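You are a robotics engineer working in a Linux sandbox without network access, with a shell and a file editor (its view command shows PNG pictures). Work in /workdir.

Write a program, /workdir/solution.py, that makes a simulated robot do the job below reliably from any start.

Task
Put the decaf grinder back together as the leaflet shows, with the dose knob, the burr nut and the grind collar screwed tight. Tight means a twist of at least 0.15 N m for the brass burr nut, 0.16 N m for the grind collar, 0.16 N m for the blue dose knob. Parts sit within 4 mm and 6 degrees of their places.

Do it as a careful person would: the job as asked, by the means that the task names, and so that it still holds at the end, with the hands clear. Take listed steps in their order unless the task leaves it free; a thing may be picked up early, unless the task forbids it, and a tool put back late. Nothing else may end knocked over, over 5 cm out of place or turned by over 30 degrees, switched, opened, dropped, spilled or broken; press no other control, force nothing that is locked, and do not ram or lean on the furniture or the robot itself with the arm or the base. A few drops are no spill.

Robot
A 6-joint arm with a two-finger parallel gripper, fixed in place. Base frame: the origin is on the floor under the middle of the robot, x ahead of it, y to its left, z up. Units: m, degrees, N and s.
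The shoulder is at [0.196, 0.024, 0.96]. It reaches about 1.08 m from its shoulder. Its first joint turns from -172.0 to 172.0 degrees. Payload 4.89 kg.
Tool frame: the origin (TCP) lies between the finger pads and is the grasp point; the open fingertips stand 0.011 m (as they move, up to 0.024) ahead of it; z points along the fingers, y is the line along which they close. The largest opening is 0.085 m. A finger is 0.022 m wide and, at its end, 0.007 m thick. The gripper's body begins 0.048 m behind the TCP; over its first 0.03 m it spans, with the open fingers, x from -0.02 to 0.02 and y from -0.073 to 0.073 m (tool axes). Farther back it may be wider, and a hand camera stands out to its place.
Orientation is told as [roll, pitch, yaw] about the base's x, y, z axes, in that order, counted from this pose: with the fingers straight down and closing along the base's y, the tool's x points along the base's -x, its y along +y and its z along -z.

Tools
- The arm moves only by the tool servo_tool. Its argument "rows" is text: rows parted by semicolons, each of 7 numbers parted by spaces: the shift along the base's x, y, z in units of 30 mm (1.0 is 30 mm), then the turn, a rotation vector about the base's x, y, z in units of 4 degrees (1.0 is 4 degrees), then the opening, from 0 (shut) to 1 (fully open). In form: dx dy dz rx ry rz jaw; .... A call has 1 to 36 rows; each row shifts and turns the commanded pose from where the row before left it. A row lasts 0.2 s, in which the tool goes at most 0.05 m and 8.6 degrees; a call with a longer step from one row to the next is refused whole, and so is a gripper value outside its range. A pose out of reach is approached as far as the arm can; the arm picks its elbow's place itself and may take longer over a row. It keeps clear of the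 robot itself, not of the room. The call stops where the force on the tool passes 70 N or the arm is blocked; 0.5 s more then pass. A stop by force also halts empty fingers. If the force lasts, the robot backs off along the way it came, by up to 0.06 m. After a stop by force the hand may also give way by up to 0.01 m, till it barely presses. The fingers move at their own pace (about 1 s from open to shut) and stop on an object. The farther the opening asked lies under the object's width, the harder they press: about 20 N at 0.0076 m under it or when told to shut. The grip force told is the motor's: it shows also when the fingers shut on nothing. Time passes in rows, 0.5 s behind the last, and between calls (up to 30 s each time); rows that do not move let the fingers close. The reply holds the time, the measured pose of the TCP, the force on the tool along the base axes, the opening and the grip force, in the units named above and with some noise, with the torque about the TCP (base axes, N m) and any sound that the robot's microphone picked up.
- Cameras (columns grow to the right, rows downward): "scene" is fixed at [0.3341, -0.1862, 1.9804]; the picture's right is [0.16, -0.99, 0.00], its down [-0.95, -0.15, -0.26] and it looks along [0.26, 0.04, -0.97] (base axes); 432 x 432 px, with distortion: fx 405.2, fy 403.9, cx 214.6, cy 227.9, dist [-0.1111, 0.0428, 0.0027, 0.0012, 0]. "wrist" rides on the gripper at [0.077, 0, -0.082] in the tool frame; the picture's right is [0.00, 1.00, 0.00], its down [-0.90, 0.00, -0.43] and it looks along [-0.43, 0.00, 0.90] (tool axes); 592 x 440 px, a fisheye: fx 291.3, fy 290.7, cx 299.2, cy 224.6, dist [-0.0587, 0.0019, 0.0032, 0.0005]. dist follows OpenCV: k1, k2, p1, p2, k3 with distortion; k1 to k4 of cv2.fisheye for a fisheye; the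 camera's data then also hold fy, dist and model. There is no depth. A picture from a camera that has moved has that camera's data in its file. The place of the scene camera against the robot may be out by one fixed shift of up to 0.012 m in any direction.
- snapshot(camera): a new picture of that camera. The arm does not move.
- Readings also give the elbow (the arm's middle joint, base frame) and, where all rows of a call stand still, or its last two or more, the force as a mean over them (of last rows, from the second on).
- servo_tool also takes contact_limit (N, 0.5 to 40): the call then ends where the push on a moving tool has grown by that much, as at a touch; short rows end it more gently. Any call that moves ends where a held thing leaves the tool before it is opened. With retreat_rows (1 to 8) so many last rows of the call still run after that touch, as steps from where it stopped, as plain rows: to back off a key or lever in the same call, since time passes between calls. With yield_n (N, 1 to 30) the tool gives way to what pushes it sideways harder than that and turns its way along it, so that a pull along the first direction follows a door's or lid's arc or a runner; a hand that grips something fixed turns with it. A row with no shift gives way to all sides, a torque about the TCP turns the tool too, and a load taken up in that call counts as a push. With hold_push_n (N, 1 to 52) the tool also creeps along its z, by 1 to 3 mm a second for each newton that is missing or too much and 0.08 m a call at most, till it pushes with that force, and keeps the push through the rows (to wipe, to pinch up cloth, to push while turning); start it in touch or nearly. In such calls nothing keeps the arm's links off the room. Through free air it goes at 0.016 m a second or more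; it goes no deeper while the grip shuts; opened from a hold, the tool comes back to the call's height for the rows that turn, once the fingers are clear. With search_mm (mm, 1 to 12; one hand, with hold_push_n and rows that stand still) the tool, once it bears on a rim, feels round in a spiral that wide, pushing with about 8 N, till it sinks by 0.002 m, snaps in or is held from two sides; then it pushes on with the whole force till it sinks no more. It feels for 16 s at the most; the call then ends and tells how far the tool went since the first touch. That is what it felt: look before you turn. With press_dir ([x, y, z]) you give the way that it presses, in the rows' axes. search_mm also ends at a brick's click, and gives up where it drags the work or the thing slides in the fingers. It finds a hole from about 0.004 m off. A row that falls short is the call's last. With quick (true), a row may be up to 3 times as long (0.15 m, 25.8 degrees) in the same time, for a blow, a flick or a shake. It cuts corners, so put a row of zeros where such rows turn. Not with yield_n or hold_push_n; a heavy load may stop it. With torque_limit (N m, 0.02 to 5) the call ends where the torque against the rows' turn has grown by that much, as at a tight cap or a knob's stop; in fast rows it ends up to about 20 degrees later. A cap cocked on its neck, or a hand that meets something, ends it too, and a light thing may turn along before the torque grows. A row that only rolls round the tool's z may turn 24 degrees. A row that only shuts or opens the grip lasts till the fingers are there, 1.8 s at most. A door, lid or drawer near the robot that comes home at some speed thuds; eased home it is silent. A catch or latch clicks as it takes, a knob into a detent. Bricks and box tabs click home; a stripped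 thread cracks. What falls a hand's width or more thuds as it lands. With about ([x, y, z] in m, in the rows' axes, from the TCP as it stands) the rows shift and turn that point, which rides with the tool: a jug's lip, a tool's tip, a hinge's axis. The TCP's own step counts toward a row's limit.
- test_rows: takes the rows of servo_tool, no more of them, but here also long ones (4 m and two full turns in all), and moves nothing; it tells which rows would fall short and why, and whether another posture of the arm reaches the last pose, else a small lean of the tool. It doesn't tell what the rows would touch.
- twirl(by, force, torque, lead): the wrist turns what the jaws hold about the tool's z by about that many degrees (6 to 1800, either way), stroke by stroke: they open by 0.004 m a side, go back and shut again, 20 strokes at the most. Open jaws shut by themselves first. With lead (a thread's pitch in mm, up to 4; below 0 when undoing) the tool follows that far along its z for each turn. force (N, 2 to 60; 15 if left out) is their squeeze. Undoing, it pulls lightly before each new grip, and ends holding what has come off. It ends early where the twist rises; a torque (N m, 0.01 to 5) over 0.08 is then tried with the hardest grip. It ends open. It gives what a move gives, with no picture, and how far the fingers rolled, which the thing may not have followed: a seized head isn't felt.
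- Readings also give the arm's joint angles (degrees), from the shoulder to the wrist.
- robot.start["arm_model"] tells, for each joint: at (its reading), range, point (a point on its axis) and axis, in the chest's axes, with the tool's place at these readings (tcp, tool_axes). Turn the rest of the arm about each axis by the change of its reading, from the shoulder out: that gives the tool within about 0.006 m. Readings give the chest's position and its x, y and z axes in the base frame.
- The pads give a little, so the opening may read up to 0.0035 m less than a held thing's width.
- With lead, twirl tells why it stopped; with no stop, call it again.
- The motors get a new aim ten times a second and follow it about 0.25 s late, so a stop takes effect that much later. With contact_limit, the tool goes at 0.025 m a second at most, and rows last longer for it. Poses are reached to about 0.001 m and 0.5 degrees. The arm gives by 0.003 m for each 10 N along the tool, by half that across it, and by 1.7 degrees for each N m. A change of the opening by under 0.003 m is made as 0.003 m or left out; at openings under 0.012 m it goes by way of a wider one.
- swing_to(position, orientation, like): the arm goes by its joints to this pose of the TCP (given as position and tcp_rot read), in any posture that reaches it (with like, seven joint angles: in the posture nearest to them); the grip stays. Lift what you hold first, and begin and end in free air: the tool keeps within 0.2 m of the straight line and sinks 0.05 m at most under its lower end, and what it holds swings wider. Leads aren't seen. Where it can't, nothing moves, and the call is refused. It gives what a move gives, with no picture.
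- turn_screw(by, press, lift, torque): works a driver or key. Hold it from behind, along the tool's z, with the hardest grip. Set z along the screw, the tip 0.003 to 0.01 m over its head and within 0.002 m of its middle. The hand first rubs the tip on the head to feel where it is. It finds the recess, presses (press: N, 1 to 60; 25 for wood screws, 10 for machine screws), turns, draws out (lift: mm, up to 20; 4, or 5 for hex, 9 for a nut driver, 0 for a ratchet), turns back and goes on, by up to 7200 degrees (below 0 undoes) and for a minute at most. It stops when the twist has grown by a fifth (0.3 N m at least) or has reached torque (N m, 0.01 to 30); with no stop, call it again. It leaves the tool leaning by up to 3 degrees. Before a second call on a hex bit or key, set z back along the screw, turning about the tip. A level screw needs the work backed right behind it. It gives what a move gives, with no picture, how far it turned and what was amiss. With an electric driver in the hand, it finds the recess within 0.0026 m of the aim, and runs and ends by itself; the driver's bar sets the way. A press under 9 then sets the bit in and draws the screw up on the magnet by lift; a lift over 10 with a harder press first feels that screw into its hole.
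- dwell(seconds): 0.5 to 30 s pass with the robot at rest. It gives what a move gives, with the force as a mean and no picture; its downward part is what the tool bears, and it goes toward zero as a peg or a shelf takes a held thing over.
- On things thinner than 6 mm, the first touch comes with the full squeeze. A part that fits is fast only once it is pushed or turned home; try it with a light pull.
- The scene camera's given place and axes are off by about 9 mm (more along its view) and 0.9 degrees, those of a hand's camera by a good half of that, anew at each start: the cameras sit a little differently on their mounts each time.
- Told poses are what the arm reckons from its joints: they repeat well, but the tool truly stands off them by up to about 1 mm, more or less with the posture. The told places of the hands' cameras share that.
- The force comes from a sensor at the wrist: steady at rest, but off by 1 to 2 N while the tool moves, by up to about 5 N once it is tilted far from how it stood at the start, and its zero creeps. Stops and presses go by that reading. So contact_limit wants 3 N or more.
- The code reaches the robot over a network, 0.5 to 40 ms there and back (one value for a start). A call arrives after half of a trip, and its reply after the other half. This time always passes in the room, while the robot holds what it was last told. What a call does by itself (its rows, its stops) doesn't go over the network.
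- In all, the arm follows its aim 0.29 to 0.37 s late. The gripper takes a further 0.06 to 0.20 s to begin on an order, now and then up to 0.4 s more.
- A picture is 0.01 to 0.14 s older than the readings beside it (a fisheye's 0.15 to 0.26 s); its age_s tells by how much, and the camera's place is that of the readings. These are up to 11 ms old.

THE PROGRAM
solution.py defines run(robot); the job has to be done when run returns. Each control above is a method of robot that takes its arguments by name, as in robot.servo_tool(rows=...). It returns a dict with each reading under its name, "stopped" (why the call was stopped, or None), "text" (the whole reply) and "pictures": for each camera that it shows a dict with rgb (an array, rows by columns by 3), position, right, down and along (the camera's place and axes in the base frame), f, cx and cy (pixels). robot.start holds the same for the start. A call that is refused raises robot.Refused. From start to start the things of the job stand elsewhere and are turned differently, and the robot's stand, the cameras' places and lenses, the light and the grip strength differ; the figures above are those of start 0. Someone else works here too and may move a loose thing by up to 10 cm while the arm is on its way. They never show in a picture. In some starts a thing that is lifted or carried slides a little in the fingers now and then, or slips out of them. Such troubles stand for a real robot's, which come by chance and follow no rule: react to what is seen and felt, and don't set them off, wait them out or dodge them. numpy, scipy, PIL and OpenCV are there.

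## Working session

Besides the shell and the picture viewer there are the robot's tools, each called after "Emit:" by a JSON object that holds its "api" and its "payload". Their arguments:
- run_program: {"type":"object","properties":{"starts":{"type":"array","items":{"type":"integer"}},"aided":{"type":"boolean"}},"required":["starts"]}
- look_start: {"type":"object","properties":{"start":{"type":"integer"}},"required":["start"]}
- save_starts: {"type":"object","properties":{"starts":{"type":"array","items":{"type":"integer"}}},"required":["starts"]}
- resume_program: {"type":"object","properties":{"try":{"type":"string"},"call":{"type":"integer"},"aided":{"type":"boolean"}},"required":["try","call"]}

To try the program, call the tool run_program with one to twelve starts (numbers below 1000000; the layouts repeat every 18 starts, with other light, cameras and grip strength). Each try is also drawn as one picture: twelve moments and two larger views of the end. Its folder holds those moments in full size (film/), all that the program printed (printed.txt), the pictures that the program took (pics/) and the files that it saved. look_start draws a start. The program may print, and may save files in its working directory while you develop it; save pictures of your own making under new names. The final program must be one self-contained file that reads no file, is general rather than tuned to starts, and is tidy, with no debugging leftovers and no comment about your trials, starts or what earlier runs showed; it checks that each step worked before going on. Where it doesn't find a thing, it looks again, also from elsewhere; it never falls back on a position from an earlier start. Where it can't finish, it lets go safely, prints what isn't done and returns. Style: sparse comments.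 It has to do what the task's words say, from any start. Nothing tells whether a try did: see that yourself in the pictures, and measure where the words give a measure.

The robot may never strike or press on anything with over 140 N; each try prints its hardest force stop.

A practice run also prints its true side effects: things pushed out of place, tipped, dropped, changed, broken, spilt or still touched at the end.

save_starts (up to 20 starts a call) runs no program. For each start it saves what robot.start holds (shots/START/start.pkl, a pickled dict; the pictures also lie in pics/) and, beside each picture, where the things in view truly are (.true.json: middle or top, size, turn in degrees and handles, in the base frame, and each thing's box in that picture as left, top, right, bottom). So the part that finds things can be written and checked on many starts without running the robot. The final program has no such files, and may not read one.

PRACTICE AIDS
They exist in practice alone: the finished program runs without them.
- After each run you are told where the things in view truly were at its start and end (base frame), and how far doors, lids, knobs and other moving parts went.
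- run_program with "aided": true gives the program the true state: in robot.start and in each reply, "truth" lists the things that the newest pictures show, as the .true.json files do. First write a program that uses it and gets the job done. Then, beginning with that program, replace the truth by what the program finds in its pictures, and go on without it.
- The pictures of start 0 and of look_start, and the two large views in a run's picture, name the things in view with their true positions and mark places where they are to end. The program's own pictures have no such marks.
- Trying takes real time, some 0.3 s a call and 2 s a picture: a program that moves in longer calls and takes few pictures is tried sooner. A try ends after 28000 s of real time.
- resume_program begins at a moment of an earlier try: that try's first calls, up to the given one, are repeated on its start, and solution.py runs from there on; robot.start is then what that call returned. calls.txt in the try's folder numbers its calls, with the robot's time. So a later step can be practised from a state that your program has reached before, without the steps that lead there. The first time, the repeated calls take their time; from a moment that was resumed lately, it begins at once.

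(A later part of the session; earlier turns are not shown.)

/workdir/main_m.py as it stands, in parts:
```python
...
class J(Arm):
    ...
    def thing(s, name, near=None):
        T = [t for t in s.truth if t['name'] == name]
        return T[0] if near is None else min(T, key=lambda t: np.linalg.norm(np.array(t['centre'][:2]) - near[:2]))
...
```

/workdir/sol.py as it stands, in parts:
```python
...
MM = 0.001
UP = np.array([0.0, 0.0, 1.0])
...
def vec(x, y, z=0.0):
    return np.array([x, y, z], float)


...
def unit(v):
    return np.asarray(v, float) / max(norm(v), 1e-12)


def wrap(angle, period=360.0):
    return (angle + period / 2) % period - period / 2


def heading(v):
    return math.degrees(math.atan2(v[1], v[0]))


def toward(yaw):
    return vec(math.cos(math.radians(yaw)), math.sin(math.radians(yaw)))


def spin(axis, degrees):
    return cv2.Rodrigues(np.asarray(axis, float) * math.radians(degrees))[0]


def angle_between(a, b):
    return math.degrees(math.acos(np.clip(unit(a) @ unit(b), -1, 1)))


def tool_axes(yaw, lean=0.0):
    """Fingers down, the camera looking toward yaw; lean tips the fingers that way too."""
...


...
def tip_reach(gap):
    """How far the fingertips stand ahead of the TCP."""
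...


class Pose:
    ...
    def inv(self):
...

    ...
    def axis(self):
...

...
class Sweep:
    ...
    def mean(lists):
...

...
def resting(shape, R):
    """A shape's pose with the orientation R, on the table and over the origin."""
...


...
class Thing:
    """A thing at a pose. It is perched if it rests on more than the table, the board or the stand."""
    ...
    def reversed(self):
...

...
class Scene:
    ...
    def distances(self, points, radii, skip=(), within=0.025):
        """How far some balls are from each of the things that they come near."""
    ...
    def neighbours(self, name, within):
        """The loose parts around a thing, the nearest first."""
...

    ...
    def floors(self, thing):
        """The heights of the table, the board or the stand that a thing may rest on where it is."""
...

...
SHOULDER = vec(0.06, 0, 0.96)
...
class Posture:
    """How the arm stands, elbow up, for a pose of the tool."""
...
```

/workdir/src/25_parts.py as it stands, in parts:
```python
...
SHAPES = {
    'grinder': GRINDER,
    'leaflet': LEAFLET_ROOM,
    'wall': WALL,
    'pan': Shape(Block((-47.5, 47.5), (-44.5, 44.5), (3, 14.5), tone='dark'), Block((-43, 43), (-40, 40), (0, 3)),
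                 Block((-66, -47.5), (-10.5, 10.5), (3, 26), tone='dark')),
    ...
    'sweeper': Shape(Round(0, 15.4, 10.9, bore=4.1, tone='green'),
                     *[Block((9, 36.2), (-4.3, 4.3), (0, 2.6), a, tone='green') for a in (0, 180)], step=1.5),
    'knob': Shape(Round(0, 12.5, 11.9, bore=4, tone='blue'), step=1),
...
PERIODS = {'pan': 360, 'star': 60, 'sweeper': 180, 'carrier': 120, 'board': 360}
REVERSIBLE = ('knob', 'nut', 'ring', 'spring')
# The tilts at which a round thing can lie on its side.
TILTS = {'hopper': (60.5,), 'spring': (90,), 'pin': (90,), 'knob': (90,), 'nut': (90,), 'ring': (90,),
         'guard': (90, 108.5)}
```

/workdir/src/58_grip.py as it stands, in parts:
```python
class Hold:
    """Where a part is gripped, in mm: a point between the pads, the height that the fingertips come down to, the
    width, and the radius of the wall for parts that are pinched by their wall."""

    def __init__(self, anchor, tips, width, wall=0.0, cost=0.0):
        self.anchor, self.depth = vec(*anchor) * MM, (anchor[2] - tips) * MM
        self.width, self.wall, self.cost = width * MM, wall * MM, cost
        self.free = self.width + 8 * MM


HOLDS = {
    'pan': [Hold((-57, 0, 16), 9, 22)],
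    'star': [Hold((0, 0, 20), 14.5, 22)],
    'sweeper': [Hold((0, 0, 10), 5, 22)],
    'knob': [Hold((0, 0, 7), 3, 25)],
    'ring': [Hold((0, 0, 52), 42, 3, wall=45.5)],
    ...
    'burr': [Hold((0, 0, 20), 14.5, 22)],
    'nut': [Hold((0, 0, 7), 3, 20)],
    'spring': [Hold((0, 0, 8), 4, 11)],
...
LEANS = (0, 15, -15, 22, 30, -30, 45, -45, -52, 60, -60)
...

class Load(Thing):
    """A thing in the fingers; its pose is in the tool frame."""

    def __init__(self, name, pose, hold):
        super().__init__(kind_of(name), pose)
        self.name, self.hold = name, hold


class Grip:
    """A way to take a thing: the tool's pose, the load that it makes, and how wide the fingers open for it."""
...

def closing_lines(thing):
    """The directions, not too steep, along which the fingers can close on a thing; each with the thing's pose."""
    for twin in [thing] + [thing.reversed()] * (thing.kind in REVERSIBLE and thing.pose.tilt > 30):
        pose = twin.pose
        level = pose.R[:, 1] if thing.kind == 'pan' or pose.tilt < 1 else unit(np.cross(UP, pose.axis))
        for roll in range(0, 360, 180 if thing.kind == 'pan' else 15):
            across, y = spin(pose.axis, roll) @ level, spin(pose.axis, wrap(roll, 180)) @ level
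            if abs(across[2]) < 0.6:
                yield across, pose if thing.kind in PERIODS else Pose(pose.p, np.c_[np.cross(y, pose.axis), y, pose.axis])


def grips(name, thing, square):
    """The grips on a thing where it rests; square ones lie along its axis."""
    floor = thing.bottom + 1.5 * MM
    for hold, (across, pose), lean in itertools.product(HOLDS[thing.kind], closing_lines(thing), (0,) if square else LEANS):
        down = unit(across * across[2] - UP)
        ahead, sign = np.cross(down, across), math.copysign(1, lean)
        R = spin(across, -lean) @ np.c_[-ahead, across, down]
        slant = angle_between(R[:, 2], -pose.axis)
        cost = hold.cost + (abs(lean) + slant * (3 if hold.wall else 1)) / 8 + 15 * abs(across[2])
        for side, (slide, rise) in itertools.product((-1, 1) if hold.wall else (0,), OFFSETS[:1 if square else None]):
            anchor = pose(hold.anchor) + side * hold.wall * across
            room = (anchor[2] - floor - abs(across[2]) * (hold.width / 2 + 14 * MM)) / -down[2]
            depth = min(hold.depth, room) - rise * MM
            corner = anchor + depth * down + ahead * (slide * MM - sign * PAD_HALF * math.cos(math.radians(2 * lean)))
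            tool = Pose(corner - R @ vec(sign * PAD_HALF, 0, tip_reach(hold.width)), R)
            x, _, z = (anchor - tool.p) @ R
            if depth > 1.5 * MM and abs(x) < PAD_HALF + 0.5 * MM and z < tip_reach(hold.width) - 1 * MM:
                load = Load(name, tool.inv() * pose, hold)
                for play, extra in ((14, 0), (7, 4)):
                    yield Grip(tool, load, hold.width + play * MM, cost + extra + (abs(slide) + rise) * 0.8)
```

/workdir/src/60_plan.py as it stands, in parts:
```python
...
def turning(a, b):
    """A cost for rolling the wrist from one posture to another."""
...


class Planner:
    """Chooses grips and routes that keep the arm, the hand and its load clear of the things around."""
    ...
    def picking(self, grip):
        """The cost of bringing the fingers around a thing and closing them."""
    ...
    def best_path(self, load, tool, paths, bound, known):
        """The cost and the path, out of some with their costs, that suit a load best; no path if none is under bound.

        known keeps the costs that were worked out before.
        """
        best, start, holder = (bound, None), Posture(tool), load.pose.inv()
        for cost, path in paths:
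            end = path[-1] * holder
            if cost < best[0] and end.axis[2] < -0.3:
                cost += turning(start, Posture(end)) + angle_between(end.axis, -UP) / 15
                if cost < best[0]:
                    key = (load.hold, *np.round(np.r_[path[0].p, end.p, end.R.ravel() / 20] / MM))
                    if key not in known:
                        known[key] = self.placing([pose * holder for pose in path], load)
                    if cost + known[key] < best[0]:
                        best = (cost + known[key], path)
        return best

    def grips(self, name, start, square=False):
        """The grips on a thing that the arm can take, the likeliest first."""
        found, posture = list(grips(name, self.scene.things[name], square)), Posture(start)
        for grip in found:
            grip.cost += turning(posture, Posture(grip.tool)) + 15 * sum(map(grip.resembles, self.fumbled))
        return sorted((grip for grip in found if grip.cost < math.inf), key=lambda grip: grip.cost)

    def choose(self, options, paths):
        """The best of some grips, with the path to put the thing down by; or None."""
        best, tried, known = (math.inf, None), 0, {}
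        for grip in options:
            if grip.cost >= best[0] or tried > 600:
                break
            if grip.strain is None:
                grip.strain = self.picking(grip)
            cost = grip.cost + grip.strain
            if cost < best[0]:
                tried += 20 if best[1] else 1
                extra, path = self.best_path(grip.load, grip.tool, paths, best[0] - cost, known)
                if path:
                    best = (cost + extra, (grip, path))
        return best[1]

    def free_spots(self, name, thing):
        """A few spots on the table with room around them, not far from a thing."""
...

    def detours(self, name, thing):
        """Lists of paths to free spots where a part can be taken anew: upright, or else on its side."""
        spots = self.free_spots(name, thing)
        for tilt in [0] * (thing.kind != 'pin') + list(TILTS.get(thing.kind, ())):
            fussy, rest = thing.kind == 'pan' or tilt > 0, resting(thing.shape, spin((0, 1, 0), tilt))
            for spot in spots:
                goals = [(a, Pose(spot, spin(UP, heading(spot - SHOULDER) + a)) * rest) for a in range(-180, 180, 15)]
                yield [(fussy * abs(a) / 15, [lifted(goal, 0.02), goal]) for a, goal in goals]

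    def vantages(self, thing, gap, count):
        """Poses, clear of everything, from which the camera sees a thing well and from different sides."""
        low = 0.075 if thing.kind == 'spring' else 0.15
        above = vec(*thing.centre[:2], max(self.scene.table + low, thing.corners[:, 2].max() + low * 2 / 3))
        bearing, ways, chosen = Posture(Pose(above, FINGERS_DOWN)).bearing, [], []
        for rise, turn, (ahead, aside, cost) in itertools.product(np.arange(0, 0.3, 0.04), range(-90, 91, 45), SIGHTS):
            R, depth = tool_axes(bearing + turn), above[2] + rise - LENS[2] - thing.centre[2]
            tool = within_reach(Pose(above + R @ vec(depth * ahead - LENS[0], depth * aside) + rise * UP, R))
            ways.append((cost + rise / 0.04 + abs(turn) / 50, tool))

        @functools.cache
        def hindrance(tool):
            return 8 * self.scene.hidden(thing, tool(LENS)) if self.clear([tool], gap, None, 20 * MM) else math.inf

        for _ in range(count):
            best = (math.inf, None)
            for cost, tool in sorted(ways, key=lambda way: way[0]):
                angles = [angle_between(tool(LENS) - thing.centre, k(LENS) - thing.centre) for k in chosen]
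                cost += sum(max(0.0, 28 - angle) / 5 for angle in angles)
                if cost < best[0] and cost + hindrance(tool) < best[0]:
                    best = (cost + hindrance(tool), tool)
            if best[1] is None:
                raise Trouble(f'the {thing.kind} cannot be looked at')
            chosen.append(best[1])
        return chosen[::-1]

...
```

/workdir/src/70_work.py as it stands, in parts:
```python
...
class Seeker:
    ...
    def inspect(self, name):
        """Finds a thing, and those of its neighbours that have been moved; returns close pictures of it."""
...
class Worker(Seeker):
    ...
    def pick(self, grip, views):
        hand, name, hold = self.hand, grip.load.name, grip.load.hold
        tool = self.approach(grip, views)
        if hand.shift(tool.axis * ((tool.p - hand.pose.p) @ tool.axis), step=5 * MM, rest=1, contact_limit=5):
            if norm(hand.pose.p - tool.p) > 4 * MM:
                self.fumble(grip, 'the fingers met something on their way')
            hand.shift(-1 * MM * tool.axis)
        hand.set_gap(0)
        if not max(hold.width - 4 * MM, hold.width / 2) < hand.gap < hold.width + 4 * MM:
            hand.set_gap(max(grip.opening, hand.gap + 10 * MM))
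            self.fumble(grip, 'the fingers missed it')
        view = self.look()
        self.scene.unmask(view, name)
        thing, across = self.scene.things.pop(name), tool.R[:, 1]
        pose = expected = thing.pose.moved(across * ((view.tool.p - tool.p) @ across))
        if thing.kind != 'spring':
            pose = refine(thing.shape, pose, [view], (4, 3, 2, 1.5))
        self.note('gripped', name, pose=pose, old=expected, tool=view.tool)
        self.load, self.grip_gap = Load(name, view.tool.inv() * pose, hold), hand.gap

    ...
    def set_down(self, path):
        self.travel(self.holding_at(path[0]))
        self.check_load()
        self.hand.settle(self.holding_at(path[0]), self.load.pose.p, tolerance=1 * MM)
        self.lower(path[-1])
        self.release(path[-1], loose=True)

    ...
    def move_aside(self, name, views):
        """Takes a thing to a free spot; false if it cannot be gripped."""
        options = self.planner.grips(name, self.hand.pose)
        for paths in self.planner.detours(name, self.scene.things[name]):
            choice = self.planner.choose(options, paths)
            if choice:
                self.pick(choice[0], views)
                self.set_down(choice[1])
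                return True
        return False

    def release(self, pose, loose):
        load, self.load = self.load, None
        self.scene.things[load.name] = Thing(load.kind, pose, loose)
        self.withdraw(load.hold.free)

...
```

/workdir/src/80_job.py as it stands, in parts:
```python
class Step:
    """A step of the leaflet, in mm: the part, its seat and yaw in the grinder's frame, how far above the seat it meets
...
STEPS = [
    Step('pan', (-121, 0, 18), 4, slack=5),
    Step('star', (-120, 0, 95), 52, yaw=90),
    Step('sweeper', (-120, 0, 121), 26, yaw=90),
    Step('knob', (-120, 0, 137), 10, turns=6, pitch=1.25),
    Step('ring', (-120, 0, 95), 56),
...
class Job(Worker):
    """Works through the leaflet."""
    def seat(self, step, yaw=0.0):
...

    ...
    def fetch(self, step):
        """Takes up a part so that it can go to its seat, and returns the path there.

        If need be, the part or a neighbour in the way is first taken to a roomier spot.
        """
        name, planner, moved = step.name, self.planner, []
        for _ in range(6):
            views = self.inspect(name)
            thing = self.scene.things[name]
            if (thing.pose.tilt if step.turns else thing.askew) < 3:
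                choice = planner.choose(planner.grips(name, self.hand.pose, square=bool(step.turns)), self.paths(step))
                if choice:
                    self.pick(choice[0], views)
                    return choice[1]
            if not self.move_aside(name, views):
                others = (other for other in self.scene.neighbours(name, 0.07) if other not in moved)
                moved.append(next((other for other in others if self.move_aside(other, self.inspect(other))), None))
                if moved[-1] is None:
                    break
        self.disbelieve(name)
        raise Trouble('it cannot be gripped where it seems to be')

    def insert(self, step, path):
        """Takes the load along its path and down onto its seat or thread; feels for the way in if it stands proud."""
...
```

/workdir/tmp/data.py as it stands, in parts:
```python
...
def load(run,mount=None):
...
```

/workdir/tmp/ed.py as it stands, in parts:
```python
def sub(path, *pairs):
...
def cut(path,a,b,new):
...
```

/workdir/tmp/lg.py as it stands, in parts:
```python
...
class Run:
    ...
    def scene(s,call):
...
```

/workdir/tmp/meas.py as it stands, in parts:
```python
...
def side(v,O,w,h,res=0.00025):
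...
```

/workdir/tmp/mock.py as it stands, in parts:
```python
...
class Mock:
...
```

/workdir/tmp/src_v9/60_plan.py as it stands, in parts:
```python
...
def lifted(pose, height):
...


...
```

```bash
cd /workdir; python3 - <<'E'
import sys; sys.path.insert(0,'tmp')
from ed import *
sub('src/25_parts.py',"a, tone='green') for a in (0, 180)]","a, tone='green') for a in (90, 270)]",
"""# The tilts at which a round thing can lie on its side.
TILTS = {'hopper': (60.5,), 'spring': (90,), 'pin': (90,), 'knob': (90,), 'nut': (90,), 'ring': (90,),
         'guard': (90, 108.5)}""","""# The tilts, about its y, at which a thing can lie on its side.
TILTS = {'hopper': (60.5,), 'spring': (90,), 'pin': (90,), 'knob': (90,), 'nut': (90,), 'ring': (90,),
         'sweeper': (90,), 'guard': (90, 108.5)}""")
sub('src/80_job.py',"Step('sweeper', (-120, 0, 121), 26, yaw=90)","Step('sweeper', (-120, 0, 121), 26)")
sub('src/60_plan.py',"""                yield [(fussy * abs(a) / 15, [lifted(goal, 0.02), goal]) for a, goal in goals]""",
"""                yield [(fussy * abs(a) / 15 + drop, [lifted(goal, 0.025), lifted(goal, drop * MM)])
                       for drop in (0, 3, 6) for a, goal in goals]""")
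cut('src/58_grip.py','class Hold:','HOLDS =','''class Hold:
    """Where a part is gripped, in mm: a point between the pads, the height that the fingertips come down to, the width,
    and the radius of the wall for a pinch of the wall. An endwise hold takes a lying part by its two ends."""

    def __init__(self, anchor, tips, width, wall=0.0, endwise=False, cost=0.0):
        self.anchor, self.depth = vec(*anchor) * MM, (anchor[2] - tips) * MM
        self.width, self.wall, self.endwise, self.cost = width * MM, wall * MM, endwise, cost
        self.free = self.width + 8 * MM


''')
sub('src/58_grip.py',"'knob': [Hold((0, 0, 7), 3, 25)],","'knob': [Hold((0, 0, 7), 3, 25), Hold((0, 0, 6.3), 2, 13, endwise=True, cost=10)],",
"'nut': [Hold((0, 0, 7), 3, 20)],","'nut': [Hold((0, 0, 7), 3, 20), Hold((0, 0, 6.3), 2, 13, endwise=True, cost=10)],")
cut('src/58_grip.py','def closing_lines','        down = unit(','''def closing_lines(thing):
    """The thing's holds, each with a direction along which the fingers close and the pose to go by."""
    twins = [thing] + [thing.reversed()] * (thing.kind in REVERSIBLE and thing.pose.tilt > 30)
    for hold, twin in itertools.product(HOLDS[thing.kind], twins):
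        pose = twin.pose
        level = pose.R[:, 1] if thing.kind == 'pan' or pose.tilt < 1 else unit(np.cross(UP, pose.axis))
        for roll in range(0, 360, 180 if thing.kind == 'pan' or hold.endwise else 15):
            across = spin(level, roll) @ pose.axis if hold.endwise else spin(pose.axis, roll) @ level
            y = spin(pose.axis, wrap(roll, 180)) @ level
            if abs(across[2]) < 0.6:
                yield hold, across, pose if thing.kind in PERIODS else Pose(pose.p, np.c_[np.cross(y, pose.axis), y, pose.axis])


def grips(name, thing, square):
    """The grips on a thing where it rests; square ones lie along its axis."""
    floor = thing.bottom + 1.5 * MM
    for (hold, across, pose), lean in itertools.product(closing_lines(thing), (0,) if square else LEANS):
''')
sub('src/70_work.py',"        self.release(path[-1], loose=True)","        self.release(lifted(path[-1], self.scene.table - Thing(self.load.kind, path[-1]).bottom), loose=True)")
E
python3 build.py
cat > tmp/g2.py <<'E'
# synthetic: each kind at each resting tilt at random places (table or plate) -> plan chain
import sys,time,random; sys.path.insert(0,'tmp')
from mock import *
part=int(sys.argv[1]); kinds=sys.argv[2].split(','); N=int(sys.argv[3]); random.seed(part)
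def plan(sc,name):
    job=Job.__new__(Job); job.scene=sc; pl=Planner(sc); step=[s for s in STEPS if s.name==name][0]; o=''
    for k in range(4):
        t=sc.things[name]; start=pl.vantages(t,0.03,1)[-1]
        def d(g): return f"(l{angle_between(g.tool.axis,-UP):.0f} s{math.degrees(math.asin(abs(g.tool.R[2,1]))):.0f} o{(g.opening-g.load.hold.width)*1000:.0f} w{g.load.hold.width*1000:.0f} c{g.cost:.0f}+{g.strain:.0f})"
        if (t.pose.tilt if step.turns else t.askew)<3:
            c=pl.choose(pl.grips(name,start,bool(step.turns)),job.paths(step))
            if c: return o+'direct'+d(c[0])
        op=pl.grips(name,start)
        for paths in pl.detours(name,t):
            c=pl.choose(op,paths)
            if c: break
        if not c: return o+f'NONE options {len(op)} feasible {sum(g.strain is not None and g.strain<math.inf for g in op)} nb {sc.neighbours(name,0.07)}'
        T=Thing(t.kind,c[1][-1]); o+=f'to{T.pose.tilt:.0f}+{(T.bottom-sc.table)*1000:.0f}'+d(c[0])+' '; sc.things[name]=Thing(t.kind,lifted(T.pose,sc.table-T.bottom))
    return o+'LOOP'
for kind in kinds:
    for i in range(N):
        run=random.choice(list(res)); m=Mock(run,0); sc=m.sc; job=Job.__new__(Job); job.scene=sc
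        for s in STEPS:
            if s.kind==kind: break
            sc.things[s.name]=Thing(s.kind,job.seat(s),False)
        name=s.name; old=sc.things.pop(name); sh=SHAPES[kind]; tilt=random.choice(TILTS.get(kind,(0,))*3+(0,)*(kind!='pin'))
        for k in range(999):
            u=random.random(); c=old.centre*u+(1-u)*job.seat(s).p+vec(random.gauss(0,0.04),random.gauss(0,0.04)); x,y,_=sc.frame.inv()(c)
            z=sc.table+0.015 if -0.165<x<0.14 and abs(y)<0.07 and sh.radius<0.025 else sc.floors(Thing('nut',Pose(c)))[-1]
            t=Thing(kind,Pose((*c[:2],z),spin(UP,random.uniform(0,360)))*resting(sh,spin((0,1,0),tilt))); P=t.pose(sh.skin)+0.002*UP
            if min(sc.distances(P,np.zeros(len(P)),['leaflet']).values(),default=1)>0.001 and x>-0.28: break
        sc.things[name]=t; t0=time.time()
        try: r=plan(sc,name)
        except Trouble as e: r=str(e)
        print(run[-3:],kind,np.round(sc.frame.inv()(t.centre)*1000).astype(int),tilt,r,f'{time.time()-t0:.0f}s',flush=True)
E
export OMP_NUM_THREADS=1 OPENBLAS_NUM_THREADS=1; (timeout 570 python3 tmp/g2.py 0 sweeper,knob,nut,ring,pan 9 > tmp/o0.txt 2>&1 &  timeout 570 python3 tmp/g2.py 1 spring,pin,hopper,guard 10 > tmp/o1.txt 2>&1; wait); cat tmp/o0.txt tmp/o1.txt
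```

```text
rt1 sweeper [ -33 -216    8] 0 direct(l0 s0 o14 w22 c0+1) 1s
t27 sweeper [-135  -96   11] 90 to90+0(l22 s0 o14 w22 c24+6) to90+0(l0 s0 o14 w22 c15+0) to90+0(l0 s0 o14 w22 c15+0) to90+0(l0 s0 o14 w22 c15+0) LOOP 5s
t26 sweeper [-165  -86   11] 90 direct(l52 s0 o14 w22 c17+2) 0s
rt9 sweeper [-198  -62   11] 90 to90+0(l15 s15 o14 w22 c20+5) direct(l30 s0 o14 w22 c11+0) 2s
t26 sweeper [-245  -51   11] 90 direct(l45 s0 o14 w22 c12+0) 0s
t52 sweeper [-132 -194   11] 90 direct(l45 s0 o14 w22 c12+0) 1s
t41 sweeper [-227 -161   11] 90 direct(l60 s0 o14 w22 c17+0) 0s
t32 sweeper [-198  -30   11] 90 NONE options 262 feasible 0 nb [] 1s
t20 sweeper [-157 -199   11] 90 to90+0(l0 s0 o14 w22 c16+0) to90+0(l0 s0 o14 w22 c15+0) to90+0(l0 s0 o14 w22 c15+0) to90+0(l0 s0 o14 w22 c15+0) LOOP 7s
t27 knob [-145  174   14] 0 direct(l0 s0 o14 w25 c0+4) 0s
t51 knob [-117  103   12] 90 to90+0(l15 s15 o14 w25 c17+7) to90+0(l0 s0 o14 w25 c12+0) to90+0(l0 s0 o14 w25 c12+0) to90+0(l0 s0 o14 w25 c12+0) LOOP 35s
t27 knob [-127   66   27] 90 to0+6(l60 s0 o14 w25 c19+10) direct(l0 s0 o14 w25 c0+0) 6s
t23 knob [-116  203   12] 90 to0+6(l60 s0 o14 w25 c16+0) direct(l0 s0 o14 w25 c0+0) 3s
t30 knob [-133  190   20] 90 to0+6(l60 s0 o14 w25 c17+1) direct(l0 s0 o14 w25 c0+0) 3s
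t40 knob [-138  138   12] 90 to90+0(l0 s0 o14 w25 c12+2) to90+0(l0 s0 o14 w25 c11+0) to90+0(l0 s0 o14 w25 c11+0) to90+0(l0 s0 o14 w25 c11+0) LOOP 50s
rt8 knob [-186   63    6] 0 to0+0(l15 s0 o14 w25 c4+7) direct(l0 s0 o14 w25 c0+0) 3s
t30 knob [-138  107   20] 90 to0+6(l61 s15 o14 w25 c20+4) direct(l0 s0 o14 w25 c0+0) 5s
rt6 knob [-119  169   12] 90 to0+6(l61 s15 o14 w25 c20+7) direct(l0 s0 o14 w25 c0+0) 5s
t20 nut [  0 239  10] 90 to90+0(l0 s0 o14 w20 c11+0) to90+0(l0 s0 o14 w20 c11+0) to90+0(l0 s0 o14 w20 c11+0) to90+0(l0 s0 o14 w20 c11+0) LOOP 36s
t20 nut [-151  352   10] 90 to90+0(l0 s0 o14 w20 c12+0) to90+0(l0 s0 o14 w20 c11+0) to90+0(l0 s0 o14 w20 c11+0) to90+0(l0 s0 o14 w20 c11+0) LOOP 37s
t30 nut [-112  113   10] 90 to90+0(l15 s0 o14 w13 c23+0) to90+0(l0 s0 o14 w20 c11+0) to90+0(l0 s0 o14 w20 c11+0) to90+0(l0 s0 o14 w20 c11+0) LOOP 32s
rt0 nut [-46 235  10] 90 to90+0(l0 s0 o14 w20 c11+0) to90+0(l0 s0 o14 w20 c11+0) to90+0(l0 s0 o14 w20 c11+0) to90+0(l0 s0 o14 w20 c11+0) LOOP 44s
t49 nut [-33 125   6] 0 direct(l0 s0 o14 w20 c0+0) 0s
t49 nut [ 46 -88  10] 90 NONE options 476 feasible 0 nb ['hopper'] 2s
t26 nut [ 97 254  10] 90 to90+0(l0 s0 o14 w20 c12+2) to90+0(l0 s0 o14 w20 c11+0) to90+0(l0 s0 o14 w20 c11+0) to90+0(l0 s0 o14 w20 c11+0) LOOP 40s
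t12 nut [43 52 25] 90 NONE options 580 feasible 0 nb [] 2s
t43 nut [-150  158   18] 90 to0+6(l61 s15 o7 w20 c27+6) direct(l0 s0 o14 w20 c0+0) 4s
t40 ring [-156 -129   47] 90 NONE options 5224 feasible 0 nb [] 2s
rt8 ring [ -11 -249   47] 90 NONE options 2990 feasible 0 nb ['hopper'] 2s
t26 ring [ -75 -163   47] 90 NONE options 4536 feasible 0 nb [] 2s
t32 ring [-115 -136   47] 90 NONE options 5084 feasible 0 nb [] 2s
t31 ring [ -52 -268   47] 90 NONE options 4374 feasible 0 nb ['doser lid', 'hopper'] 2s
rt3 ring [   9 -364   47] 90 NONE options 2042 feasible 0 nb ['guard', 'hopper lid'] 2s
t22 ring [-163 -115   47] 90 NONE options 5224 feasible 0 nb [] 2s
t12 ring [ -59 -196   47] 90 NONE options 5124 feasible 0 nb ['pin'] 2s
rt8 ring [ -46 -168   31] 0 direct(l0 s0 o14 w3 c0+0) 1s
rt9 pan [-205 -264   13] 0 direct(l30 s0 o14 w22 c8+0) 0s
t41 pan [-203 -392   13] 0 direct(l22 s0 o14 w22 c9+0) 0s
t26 pan [-262 -245   13] 0 direct(l30 s0 o14 w22 c8+0) 0s
t30 pan [-253 -303   13] 0 direct(l22 s0 o14 w22 c7+0) 0s
rt6 pan [-164 -313   13] 0 direct(l30 s0 o14 w22 c8+0) 0s
t52 pan [-146 -221   13] 0 NONE options 160 feasible 0 nb ['star', 'ring'] 1s
t27 pan [-180 -230   13] 0 direct(l22 s0 o14 w22 c8+1) 0s
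rt8 pan [-228 -216   13] 0 direct(l22 s0 o14 w22 c9+0) 0s
t47 pan [-240 -234   13] 0 to0+0(l0 s0 o14 w22 c4+0) direct(l15 s0 o14 w22 c8+5) 2s
t20 spring [-56  49  21] 90 NONE options 192 feasible 0 nb [] 2s
t27 spring [-29 131   6] 90 to90+0(l15 s0 o14 w11 c12+0) to90+0(l0 s0 o14 w11 c12+0) to90+0(l0 s0 o14 w11 c12+0) to90+0(l0 s0 o14 w11 c12+0) LOOP 12s
rt0 spring [-10 -66  23] 0 NONE options 1048 feasible 0 nb [] 6s
t47 spring [-40 202   6] 90 to90+0(l0 s0 o14 w11 c11+1) to90+0(l0 s0 o14 w11 c11+0) to90+0(l0 s0 o14 w11 c11+0) to90+0(l0 s0 o14 w11 c11+0) LOOP 21s
rt6 spring [-144  126   16] 0 direct(l0 s0 o14 w11 c5+4) 3s
t41 spring [ 82 105   6] 90 NONE options 172 feasible 0 nb ['carrier'] 3s
t40 spring [-19  65  21] 90 NONE options 192 feasible 0 nb [] 2s
t12 spring [-75 157   6] 90 NONE options 192 feasible 0 nb ['carrier'] 3s
rt1 spring [-203  -44    8] 0 direct(l15 s0 o14 w11 c4+3) 4s
t52 spring [-182  325    6] 90 direct(l45 s0 o14 w11 c12+0) 1s
t41 pin [-252  -93    7] 90 direct(l52 s0 o14 w14 c12+0) 1s
t23 pin [-30 -64  22] 90 NONE options 60 feasible 0 nb [] 1s
t26 pin [-113  195    7] 90 NONE options 128 feasible 0 nb [] 1s
t38 pin [-243   77    7] 90 direct(l30 s0 o14 w14 c11+0) 1s
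rt9 pin [  3 135   7] 90 direct(l22 s0 o14 w14 c12+0) 1s
t38 pin [-220   68    7] 90 to90+0(l0 s0 o14 w14 c12+2) to90+0(l0 s0 o14 w14 c11+0) to90+0(l0 s0 o14 w14 c11+0) to90+0(l0 s0 o14 w14 c11+0) LOOP 8s
rt0 pin [-79  57  22] 90 NONE options 78 feasible 0 nb [] 2s
t27 pin [ -2 131   7] 90 to90+0(l0 s0 o14 w14 c12+5) to90+0(l0 s0 o14 w14 c11+0) to90+0(l0 s0 o14 w14 c11+0) to90+0(l0 s0 o14 w14 c11+0) LOOP 5s
t20 pin [-148  113    7] 90 to90+0(l15 s0 o14 w14 c18+7) to90+0(l0 s0 o14 w14 c11+0) to90+0(l0 s0 o14 w14 c11+0) to90+0(l0 s0 o14 w14 c11+0) LOOP 7s
t26 pin [-210  368    7] 90 direct(l30 s0 o14 w14 c12+0) 1s
t22 hopper [ 192 -379   38] 60.5 to60+0(l30 s0 o14 w45 c49+0) direct(l30 s0 o14 w3 c22+0) 4s
t30 hopper [198 -77  50] 0 direct(l0 s0 o14 w3 c0+0) 1s
t47 hopper [  -2 -165   38] 60.5 direct(l22 s0 o14 w3 c22+1) 2s
t47 hopper [  83 -260   38] 60.5 direct(l30 s0 o14 w3 c23+0) 1s
t22 hopper [ 116 -238   38] 60.5 direct(l60 s0 o14 w3 c12+0) 1s
t41 hopper [  40 -109   50] 0 direct(l0 s0 o14 w3 c0+0) 1s
rt1 hopper [ 114 -108   50] 0 direct(l0 s0 o14 w3 c0+0) 1s
t52 hopper [ 206 -161   38] 60.5 direct(l60 s0 o14 w3 c13+0) 1s
t51 hopper [224 -48  38] 60.5 direct(l30 s26 o14 w3 c29+4) 2s
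t52 hopper [198 -92  38] 60.5 NONE options 364 feasible 0 nb [] 2s
t49 guard [  92 -233   15] 108.5 to0+0(l47 s14 o14 w12 c18+0) direct(l0 s0 o14 w12 c0+0) 3s
rt9 guard [  55 -401   19] 90 to90+0(l22 s0 o14 w12 c18+0) to90+0(l0 s0 o14 w12 c11+0) to90+0(l0 s0 o14 w12 c11+0) to90+0(l0 s0 o14 w12 c11+0) LOOP 30s
t27 guard [ -51 -207   15] 108.5 to90+0(l15 s0 o14 w12 c15+1) to90+0(l0 s0 o14 w12 c11+0) to90+0(l0 s0 o14 w12 c11+0) to90+0(l0 s0 o14 w12 c11+0) LOOP 33s
t49 guard [  94 -141   15] 108.5 to90+0(l15 s0 o7 w12 c26+7) to0+0(l22 s0 o14 w12 c16+0) direct(l0 s0 o14 w12 c0+0) 10s
t30 guard [ 144 -426   19] 90 to90+0(l0 s0 o14 w12 c11+0) to90+0(l0 s0 o14 w12 c11+0) to90+0(l0 s0 o14 w12 c11+0) to90+0(l0 s0 o14 w12 c11+0) LOOP 29s
rt9 guard [   5 -419   19] 90 to0+0(l33 s15 o14 w12 c17+0) direct(l15 s0 o14 w12 c4+0) 6s
t23 guard [  28 -130   30] 0 direct(l15 s0 o14 w12 c5+0) 1s
t40 guard [-104 -346   15] 108.5 to0+0(l52 s0 o14 w12 c15+0) direct(l0 s0 o14 w12 c0+0) 3s
rt1 guard [  20 -263   19] 90 direct(l54 s15 o14 w12 c26+0) 7s
t10 guard [  12 -358   19] 90 direct(l60 s0 o14 w12 c13+0) 1s
```

```bash
cd /workdir; python3 - <<'E'
import sys; sys.path.insert(0,'tmp')
from ed import *
cut('src/58_grip.py','class Hold:','class Load','''class Hold:
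    """Where a part is gripped, in mm: a point between the pads, the height that the fingertips come down to, the width,
    and the radius of the wall for a pinch of the wall. A rough hold only serves to move a part elsewhere."""

    def __init__(self, anchor, tips, width, wall=0.0, rough=False):
        self.anchor, self.depth = vec(*anchor) * MM, (anchor[2] - tips) * MM
        self.width, self.wall, self.rough = width * MM, wall * MM, rough
        self.free = self.width + 8 * MM
        self.least = 0.4 * self.width if rough else max(self.width - 4 * MM, self.width / 2)


HOLDS = {
    'pan': Hold((-57, 0, 16), 9, 22),
    'star': Hold((0, 0, 20), 14.5, 22),
    'sweeper': Hold((0, 0, 10), 5, 22),
    'knob': Hold((0, 0, 7), 3, 25),
    'ring': Hold((0, 0, 52), 42, 3, wall=45.5),
    'doser lid': Hold((0, 0, 21), 13.5, 20),
    'burr': Hold((0, 0, 20), 14.5, 22),
    'nut': Hold((0, 0, 7), 3, 20),
    'spring': Hold((0, 0, 8), 4, 11),
    'carrier': Hold((0, 0, 44), 33, 41),
    'collar': Hold((0, 0, 50), 41.5, 54),
    'pin': Hold((0, 0, 37), 30, 14),
    'hopper': Hold((0, 0, 90), 80, 3, wall=53.3),
    'guard': Hold((0, 0, 50), 40, 12),
    'hopper lid': Hold((0, 0, 21), 13.5, 20),
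}
# The heights on their axes about which parts that have fallen over can be gripped from any side.
ROUGH_HOLDS = {'sweeper': 8, 'knob': 6, 'nut': 6, 'spring': 8, 'pin': 34, 'hopper': 20, 'guard': 10}
PAD_HALF = 11 * MM
LEANS = (0, 15, -15, 22, 30, -30, 45, -45, -52, 60, -60)
OFFSETS = ((0, 0), (5, 0), (-5, 0), (0, 5), (8, 0), (-8, 0))


''')
cut('src/58_grip.py','def closing_lines',None,'''def closing_lines(thing):
    """The thing's hold, with each direction along which the fingers may close on it and the pose to go by."""
    for twin in [thing] + [thing.reversed()] * (thing.kind in REVERSIBLE and thing.pose.tilt > 30):
        pose = twin.pose
        level = pose.R[:, 1] if thing.kind == 'pan' or pose.tilt < 1 else unit(np.cross(UP, pose.axis))
        for roll in range(0, 360, 180 if thing.kind == 'pan' else 15):
            across, y = (spin(pose.axis, angle) @ level for angle in (roll, wrap(roll, 180)))
            if thing.kind not in PERIODS:
                pose = Pose(pose.p, np.c_[np.cross(y, pose.axis), y, pose.axis])
            if abs(across[2]) < 0.6:
                yield HOLDS[thing.kind], across, pose


def rough_lines(thing):
    """Like closing_lines, for holds as wide as a fallen thing is in each level direction."""
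    if thing.kind in ROUGH_HOLDS and thing.pose.tilt > 20:
        height = ROUGH_HOLDS[thing.kind]
        around = thing.pose(thing.shape.skin) - thing.pose(height * MM * UP)
        for yaw in range(0, 360, 15):
            x, y, z = (around @ spin(UP, yaw)).T
            ends = y[(abs(x) < PAD_HALF) & (z < 20 * MM)]
            if abs(ends.min() + ends.max()) < 6 * MM and np.ptp(ends) < 65 * MM:
                yield Hold((0, 0, height), height - 4, np.ptp(ends) / MM, rough=True), toward(yaw + 90), thing.pose


def grips(name, thing, lines, leans=LEANS, offsets=OFFSETS):
    """The grips on a thing where it rests, along some closing lines."""
    floor, deeper = thing.bottom + 1.5 * MM, 6 * MM * (abs(thing.pose.tilt - 90) < 20)
    for (hold, across, pose), lean in itertools.product(lines, leans):
        down = unit(across * across[2] - UP)
        ahead, sign, tip = np.cross(down, across), math.copysign(1, lean), tip_reach(hold.width)
        R = spin(across, -lean) @ np.c_[-ahead, across, down]
        slant = 90 if hold.rough else angle_between(R[:, 2], -pose.axis)
        cost = (abs(lean) + slant * (3 if hold.wall else 1)) / 8 + 15 * abs(across[2]) + 25 * hold.rough
        contact = np.linspace(-1, 1, 11)[:, None] * (hold.depth + 1 * MM) * pose.axis
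        for side, (slide, rise) in itertools.product((-1, 1) if hold.wall else (0,), offsets):
            anchor = pose(hold.anchor) + side * hold.wall * across
            room = (anchor[2] - floor - abs(across[2]) * (hold.width / 2 + 14 * MM)) / -down[2]
            depth = min(hold.depth + deeper, room) - rise * MM
            corner = anchor + depth * down + ahead * (slide * MM - sign * PAD_HALF * math.cos(math.radians(2 * lean)))
            tool = Pose(corner - R @ vec(sign * PAD_HALF, 0, tip), R)
            x, _, z = ((anchor + contact - tool.p) @ R).T
            if depth > 1.5 * MM and np.mean((abs(x) < PAD_HALF) & (z < tip)) > 0.4:
                load = Load(name, tool.inv() * pose, hold)
                for play, extra in ((14, 0), (7, 4)):
                    yield Grip(tool, load, hold.width + play * MM, cost + extra + (abs(slide) + rise) * 0.8)
''')
cut('src/60_plan.py','    def grips(self','    def choose','''    def ranked(self, options, start):
        """Those of some grips that the arm can take, the likeliest first."""
        options, posture = list(options), Posture(start)
        for grip in options:
            grip.cost += turning(posture, Posture(grip.tool)) + 15 * sum(map(grip.resembles, self.fumbled))
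        return sorted((grip for grip in options if grip.cost < math.inf), key=lambda grip: grip.cost)

''')
cut('src/60_plan.py','    def detours(self','    def vantages','''    def awkwardness(self, name, thing):
        """How hard it would be to take a thing that was put down so, and to go on with it."""
        if thing.kind != 'pan' and thing.pose.tilt < 1:
            return 0.0
        lines = [line for line in closing_lines(thing) if abs(line[1][2]) < 0.1]
        steep = [grip for grip in grips(name, thing, lines, (22, -30, -52), OFFSETS[:3]) if grip.load.pose.axis[2] < -0.75]
        options = self.ranked(steep, Pose(thing.centre, tool_axes(heading(thing.centre - SHOULDER))))
        return next(filter(math.isfinite, (grip.cost + self.picking(grip) for grip in options)), math.inf)

    def detours(self, name, thing):
        """Lists of paths to free spots where a part can be taken anew: upright, or else on its side."""
        spots = self.free_spots(name, thing)
        for tilt in [0] * (thing.kind != 'pin') + list(TILTS.get(thing.kind, ())):
            rest = resting(thing.shape, spin((0, 1, 0), tilt))
            for spot in spots:
                goals = [Pose(spot, spin(UP, yaw)) * rest for yaw in range(0, 360, 15)]
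                costs = [self.awkwardness(name, Thing(thing.kind, goal)) for goal in goals]
                yield [(cost + drop, [lifted(goal, 0.025), lifted(goal, drop * MM)])
                       for drop in (0, 3, 6) for cost, goal in zip(costs, goals)]

    def plan_fitting(self, name, paths, start, square):
        """A grip on a thing with one of the paths, or None; a square grip lies along the thing's axis."""
        thing = self.scene.things[name]
        if (thing.pose.tilt if square else thing.askew) > 3:
            return None
        ways = ((0,), OFFSETS[:1]) if square else (LEANS, OFFSETS)
        return self.choose(self.ranked(grips(name, thing, closing_lines(thing), *ways), start), paths)

    def plan_detour(self, name, start):
        """A grip on a thing with a path to a free spot, or None."""
        thing = self.scene.things[name]
        options = self.ranked(grips(name, thing, [*closing_lines(thing), *rough_lines(thing)]), start)
        return next(filter(None, (self.choose(options, paths) for paths in self.detours(name, thing))), None)

''')
sub('src/60_plan.py','''            end = path[-1] * holder
            if cost < best[0] and end.axis[2] < -0.3:''','''            end = path[-1] * holder
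            if cost < best[0] and end.axis[2] < -0.3 and abs(end.R[2, 1]) < 0.6:''',
'key = (load.hold, *np.round(np.r_[path[0].p, end.p, end.R.ravel() / 20] / MM))','key = tuple(np.round(np.r_[load.hold.width, path[0].p, end.p, end.R.ravel() / 20] / MM))')
cut('src/70_work.py','        options = self.planner.grips(name','    def release','''        choice = self.planner.plan_detour(name, self.hand.pose)
        if choice:
            self.pick(choice[0], views)
            self.set_down(choice[1])
        return bool(choice)

''')
sub('src/70_work.py','max(hold.width - 4 * MM, hold.width / 2) < hand.gap','hold.least < hand.gap')
cut('src/80_job.py','        name, planner, moved =','            if not self.move_aside','''        name, moved = step.name, []
        for _ in range(6):
            views = self.inspect(name)
            choice = self.planner.plan_fitting(name, self.paths(step), self.hand.pose, square=bool(step.turns))
            if choice:
                self.pick(choice[0], views)
                return choice[1]
''')
cut('tmp/g2.py',"        if (t.pose.tilt if step.turns","        T=Thing(t.kind","""        c=pl.plan_fitting(name,job.paths(step),start,bool(step.turns))
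        if c: return o+'direct'+d(c[0])
        c=pl.plan_detour(name,start)
        if not c:
            op=pl.ranked(grips(name,t,[*closing_lines(t),*rough_lines(t)]),start)
            return o+f'NONE options {len(op)} feasible {sum(pl.picking(g)<math.inf for g in op)} nb {sc.neighbours(name,0.07)}'
""")
E
python3 build.py; export OMP_NUM_THREADS=1 OPENBLAS_NUM_THREADS=1; (timeout 570 python3 tmp/g2.py 0 sweeper,knob,nut,ring,pan 9 > tmp/o0.txt 2>&1 &  timeout 570 python3 tmp/g2.py 1 spring,pin,hopper,guard 10 > tmp/o1.txt 2>&1; wait); cat tmp/o0.txt tmp/o1.txt | grep -v " 0 direct" | cut -c1-190
```

```text
t27 sweeper [-135  -96   11] 90 to90+0(l45 s0 o14 w22 c27+1) direct(l45 s0 o14 w22 c21+0) 4s
t26 sweeper [-165  -86   11] 90 direct(l61 s15 o14 w22 c23+0) 1s
rt9 sweeper [-198  -62   11] 90 to90+0(l15 s15 o14 w22 c20+5) direct(l52 s0 o14 w22 c18+0) 6s
t26 sweeper [-245  -51   11] 90 direct(l45 s0 o14 w22 c19+0) 1s
t52 sweeper [-132 -194   11] 90 direct(l45 s0 o14 w22 c18+0) 1s
t41 sweeper [-227 -161   11] 90 direct(l52 s0 o14 w22 c20+0) 1s
t32 sweeper [-198  -30   11] 90 to90+0(l15 s0 o14 w22 c39+4) direct(l52 s0 o14 w22 c18+0) 7s
t20 sweeper [-157 -199   11] 90 to90+0(l0 s0 o14 w22 c16+0) direct(l45 s0 o14 w22 c18+0) 11s
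t51 knob [-117  103   12] 90 to90+0(l15 s15 o14 w25 c17+7) to0+6(l52 s0 o14 w25 c16+0) direct(l0 s0 o14 w25 c0+0) 26s
t27 knob [-127   66   27] 90 to0+3(l61 s15 o14 w25 c26+3) direct(l0 s0 o14 w25 c0+0) 4s
t23 knob [-116  203   12] 90 to0+6(l52 s0 o14 w25 c16+0) direct(l0 s0 o14 w25 c0+0) 4s
t30 knob [-133  190   20] 90 to0+6(l60 s0 o14 w25 c17+7) direct(l0 s0 o14 w25 c0+0) 4s
t40 knob [-138  138   12] 90 to0+3(l30 s0 o14 w25 c18+0) direct(l0 s0 o14 w25 c0+0) 4s
rt8 knob [-186   63    6] 0 to0+0(l15 s0 o14 w25 c8+2) direct(l0 s0 o14 w25 c0+0) 2s
t30 knob [-138  107   20] 90 to0+6(l54 s15 o14 w25 c20+2) direct(l0 s0 o14 w25 c0+0) 5s
rt6 knob [-119  169   12] 90 to0+6(l54 s15 o14 w25 c20+3) direct(l0 s0 o14 w25 c0+0) 4s
t20 nut [  0 239  10] 90 to0+6(l45 s0 o14 w20 c15+3) direct(l0 s0 o14 w20 c0+0) 3s
t20 nut [-151  352   10] 90 to0+3(l30 s0 o14 w20 c19+0) direct(l0 s0 o14 w20 c0+0) 4s
t30 nut [-112  113   10] 90 to90+0(l22 s0 o7 w20 c22+7) to0+6(l52 s0 o14 w20 c18+0) direct(l0 s0 o14 w20 c0+0) 28s
rt0 nut [-46 235  10] 90 to0+3(l30 s0 o14 w20 c18+0) direct(l0 s0 o14 w20 c0+0) 4s
t49 nut [ 46 -88  10] 90 to90+0(l22 s0 o14 w20 c46+2) to0+6(l52 s0 o14 w20 c16+0) direct(l0 s0 o14 w20 c0+0) 13s
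t26 nut [ 97 254  10] 90 to0+6(l45 s0 o14 w20 c16+0) direct(l0 s0 o14 w20 c0+0) 4s
t12 nut [43 52 25] 90 NONE options 3236 feasible 0 nb [] 24s
t43 nut [-150  158   18] 90 to0+6(l54 s15 o14 w20 c23+6) direct(l0 s0 o14 w20 c0+0) 5s
t40 ring [-156 -129   47] 90 NONE options 5224 feasible 0 nb [] 3s
rt8 ring [ -11 -249   47] 90 NONE options 3000 feasible 0 nb ['hopper'] 3s
t26 ring [ -75 -163   47] 90 NONE options 4560 feasible 0 nb [] 3s
t32 ring [-115 -136   47] 90 NONE options 5118 feasible 0 nb [] 4s
t31 ring [ -52 -268   47] 90 NONE options 4380 feasible 0 nb ['doser lid', 'hopper'] 4s
rt3 ring [   9 -364   47] 90 NONE options 2038 feasible 0 nb ['guard', 'hopper lid'] 3s
t22 ring [-163 -115   47] 90 NONE options 5224 feasible 0 nb [] 5s
t12 ring [ -59 -196   47] 90 NONE options 5126 feasible 0 nb ['pin'] 4s
t47 pan [-240 -234   13] 0 to0+0(l0 s0 o14 w22 c4+0) direct(l22 s0 o14 w22 c9+0) 3s
t20 spring [-56  49  21] 90 NONE options 1670 feasible 0 nb [] 14s
t27 spring [-29 131   6] 90 direct(l22 s0 o14 w11 c15+3) 1s
t47 spring [-40 202   6] 90 direct(l22 s0 o14 w11 c11+0) 1s
t41 spring [ 82 105   6] 90 to90+0(l0 s0 o14 w17 c41+10) direct(l22 s0 o14 w11 c13+0) 11s
t40 spring [-19  65  21] 90 NONE options 1622 feasible 0 nb [] 13s
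t12 spring [-75 157   6] 90 to90+0(l0 s0 o14 w19 c41+1) direct(l22 s0 o14 w11 c12+0) 9s
t52 spring [-182  325    6] 90 direct(l22 s0 o14 w11 c12+0) 1s
t41 pin [-252  -93    7] 90 direct(l52 s0 o14 w14 c12+0) 1s
t23 pin [-30 -64  22] 90 NONE options 992 feasible 0 nb [] 7s
t26 pin [-113  195    7] 90 to90+0(l30 s0 o14 w23 c40+5) direct(l45 s0 o14 w14 c12+0) 5s
t38 pin [-243   77    7] 90 direct(l30 s0 o14 w14 c11+0) 1s
rt9 pin [  3 135   7] 90 direct(l22 s0 o14 w14 c12+0) 1s
t38 pin [-220   68    7] 90 to90+0(l0 s0 o14 w14 c12+2) direct(l52 s0 o14 w14 c12+0) 3s
rt0 pin [-79  57  22] 90 to90+0(l45 s0 o14 w27 c49+12) direct(l52 s0 o14 w14 c12+0) 6s
t27 pin [ -2 131   7] 90 to90+0(l0 s0 o14 w14 c12+5) direct(l52 s0 o14 w14 c13+0) 2s
t20 pin [-148  113    7] 90 to90+0(l15 s0 o14 w14 c18+7) direct(l52 s0 o14 w14 c12+0) 4s
t26 pin [-210  368    7] 90 direct(l30 s0 o14 w14 c12+0) 1s
t22 hopper [ 192 -379   38] 60.5 to60+0(l30 s0 o14 w49 c40+0) direct(l52 s0 o14 w3 c14+0) 2s
t47 hopper [  -2 -165   38] 60.5 direct(l22 s0 o14 w3 c22+1) 1s
t47 hopper [  83 -260   38] 60.5 direct(l30 s0 o14 w3 c23+0) 1s
t22 hopper [ 116 -238   38] 60.5 direct(l60 s0 o14 w3 c12+0) 1s
t52 hopper [ 206 -161   38] 60.5 direct(l60 s0 o14 w3 c13+0) 1s
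t51 hopper [224 -48  38] 60.5 direct(l30 s26 o14 w3 c29+4) 2s
t52 hopper [198 -92  38] 60.5 NONE options 264 feasible 0 nb [] 3s
t49 guard [  92 -233   15] 108.5 to90+0(l30 s0 o14 w12 c18+2) direct(l60 s0 o14 w12 c12+0) 16s
rt9 guard [  55 -401   19] 90 to90+0(l22 s0 o14 w12 c18+0) direct(l52 s0 o14 w12 c16+0) 10s
t27 guard [ -51 -207   15] 108.5 to90+0(l15 s0 o14 w12 c15+1) direct(l60 s0 o14 w12 c12+0) 13s
t49 guard [  94 -141   15] 108.5 to90+0(l15 s0 o14 w12 c22+6) direct(l60 s0 o14 w12 c12+0) 11s
t30 guard [ 144 -426   19] 90 to90+0(l0 s0 o14 w12 c11+0) direct(l60 s0 o14 w12 c12+0) 10s
rt9 guard [   5 -419   19] 90 to0+0(l33 s15 o14 w12 c17+0) direct(l15 s0 o14 w12 c4+0) 6s
t40 guard [-104 -346   15] 108.5 to0+0(l52 s0 o14 w12 c15+0) direct(l0 s0 o14 w12 c0+0) 3s
rt1 guard [  20 -263   19] 90 direct(l47 s15 o14 w12 c22+0) 3s
t10 guard [  12 -358   19] 90 direct(l60 s0 o14 w12 c13+0) 1s
```

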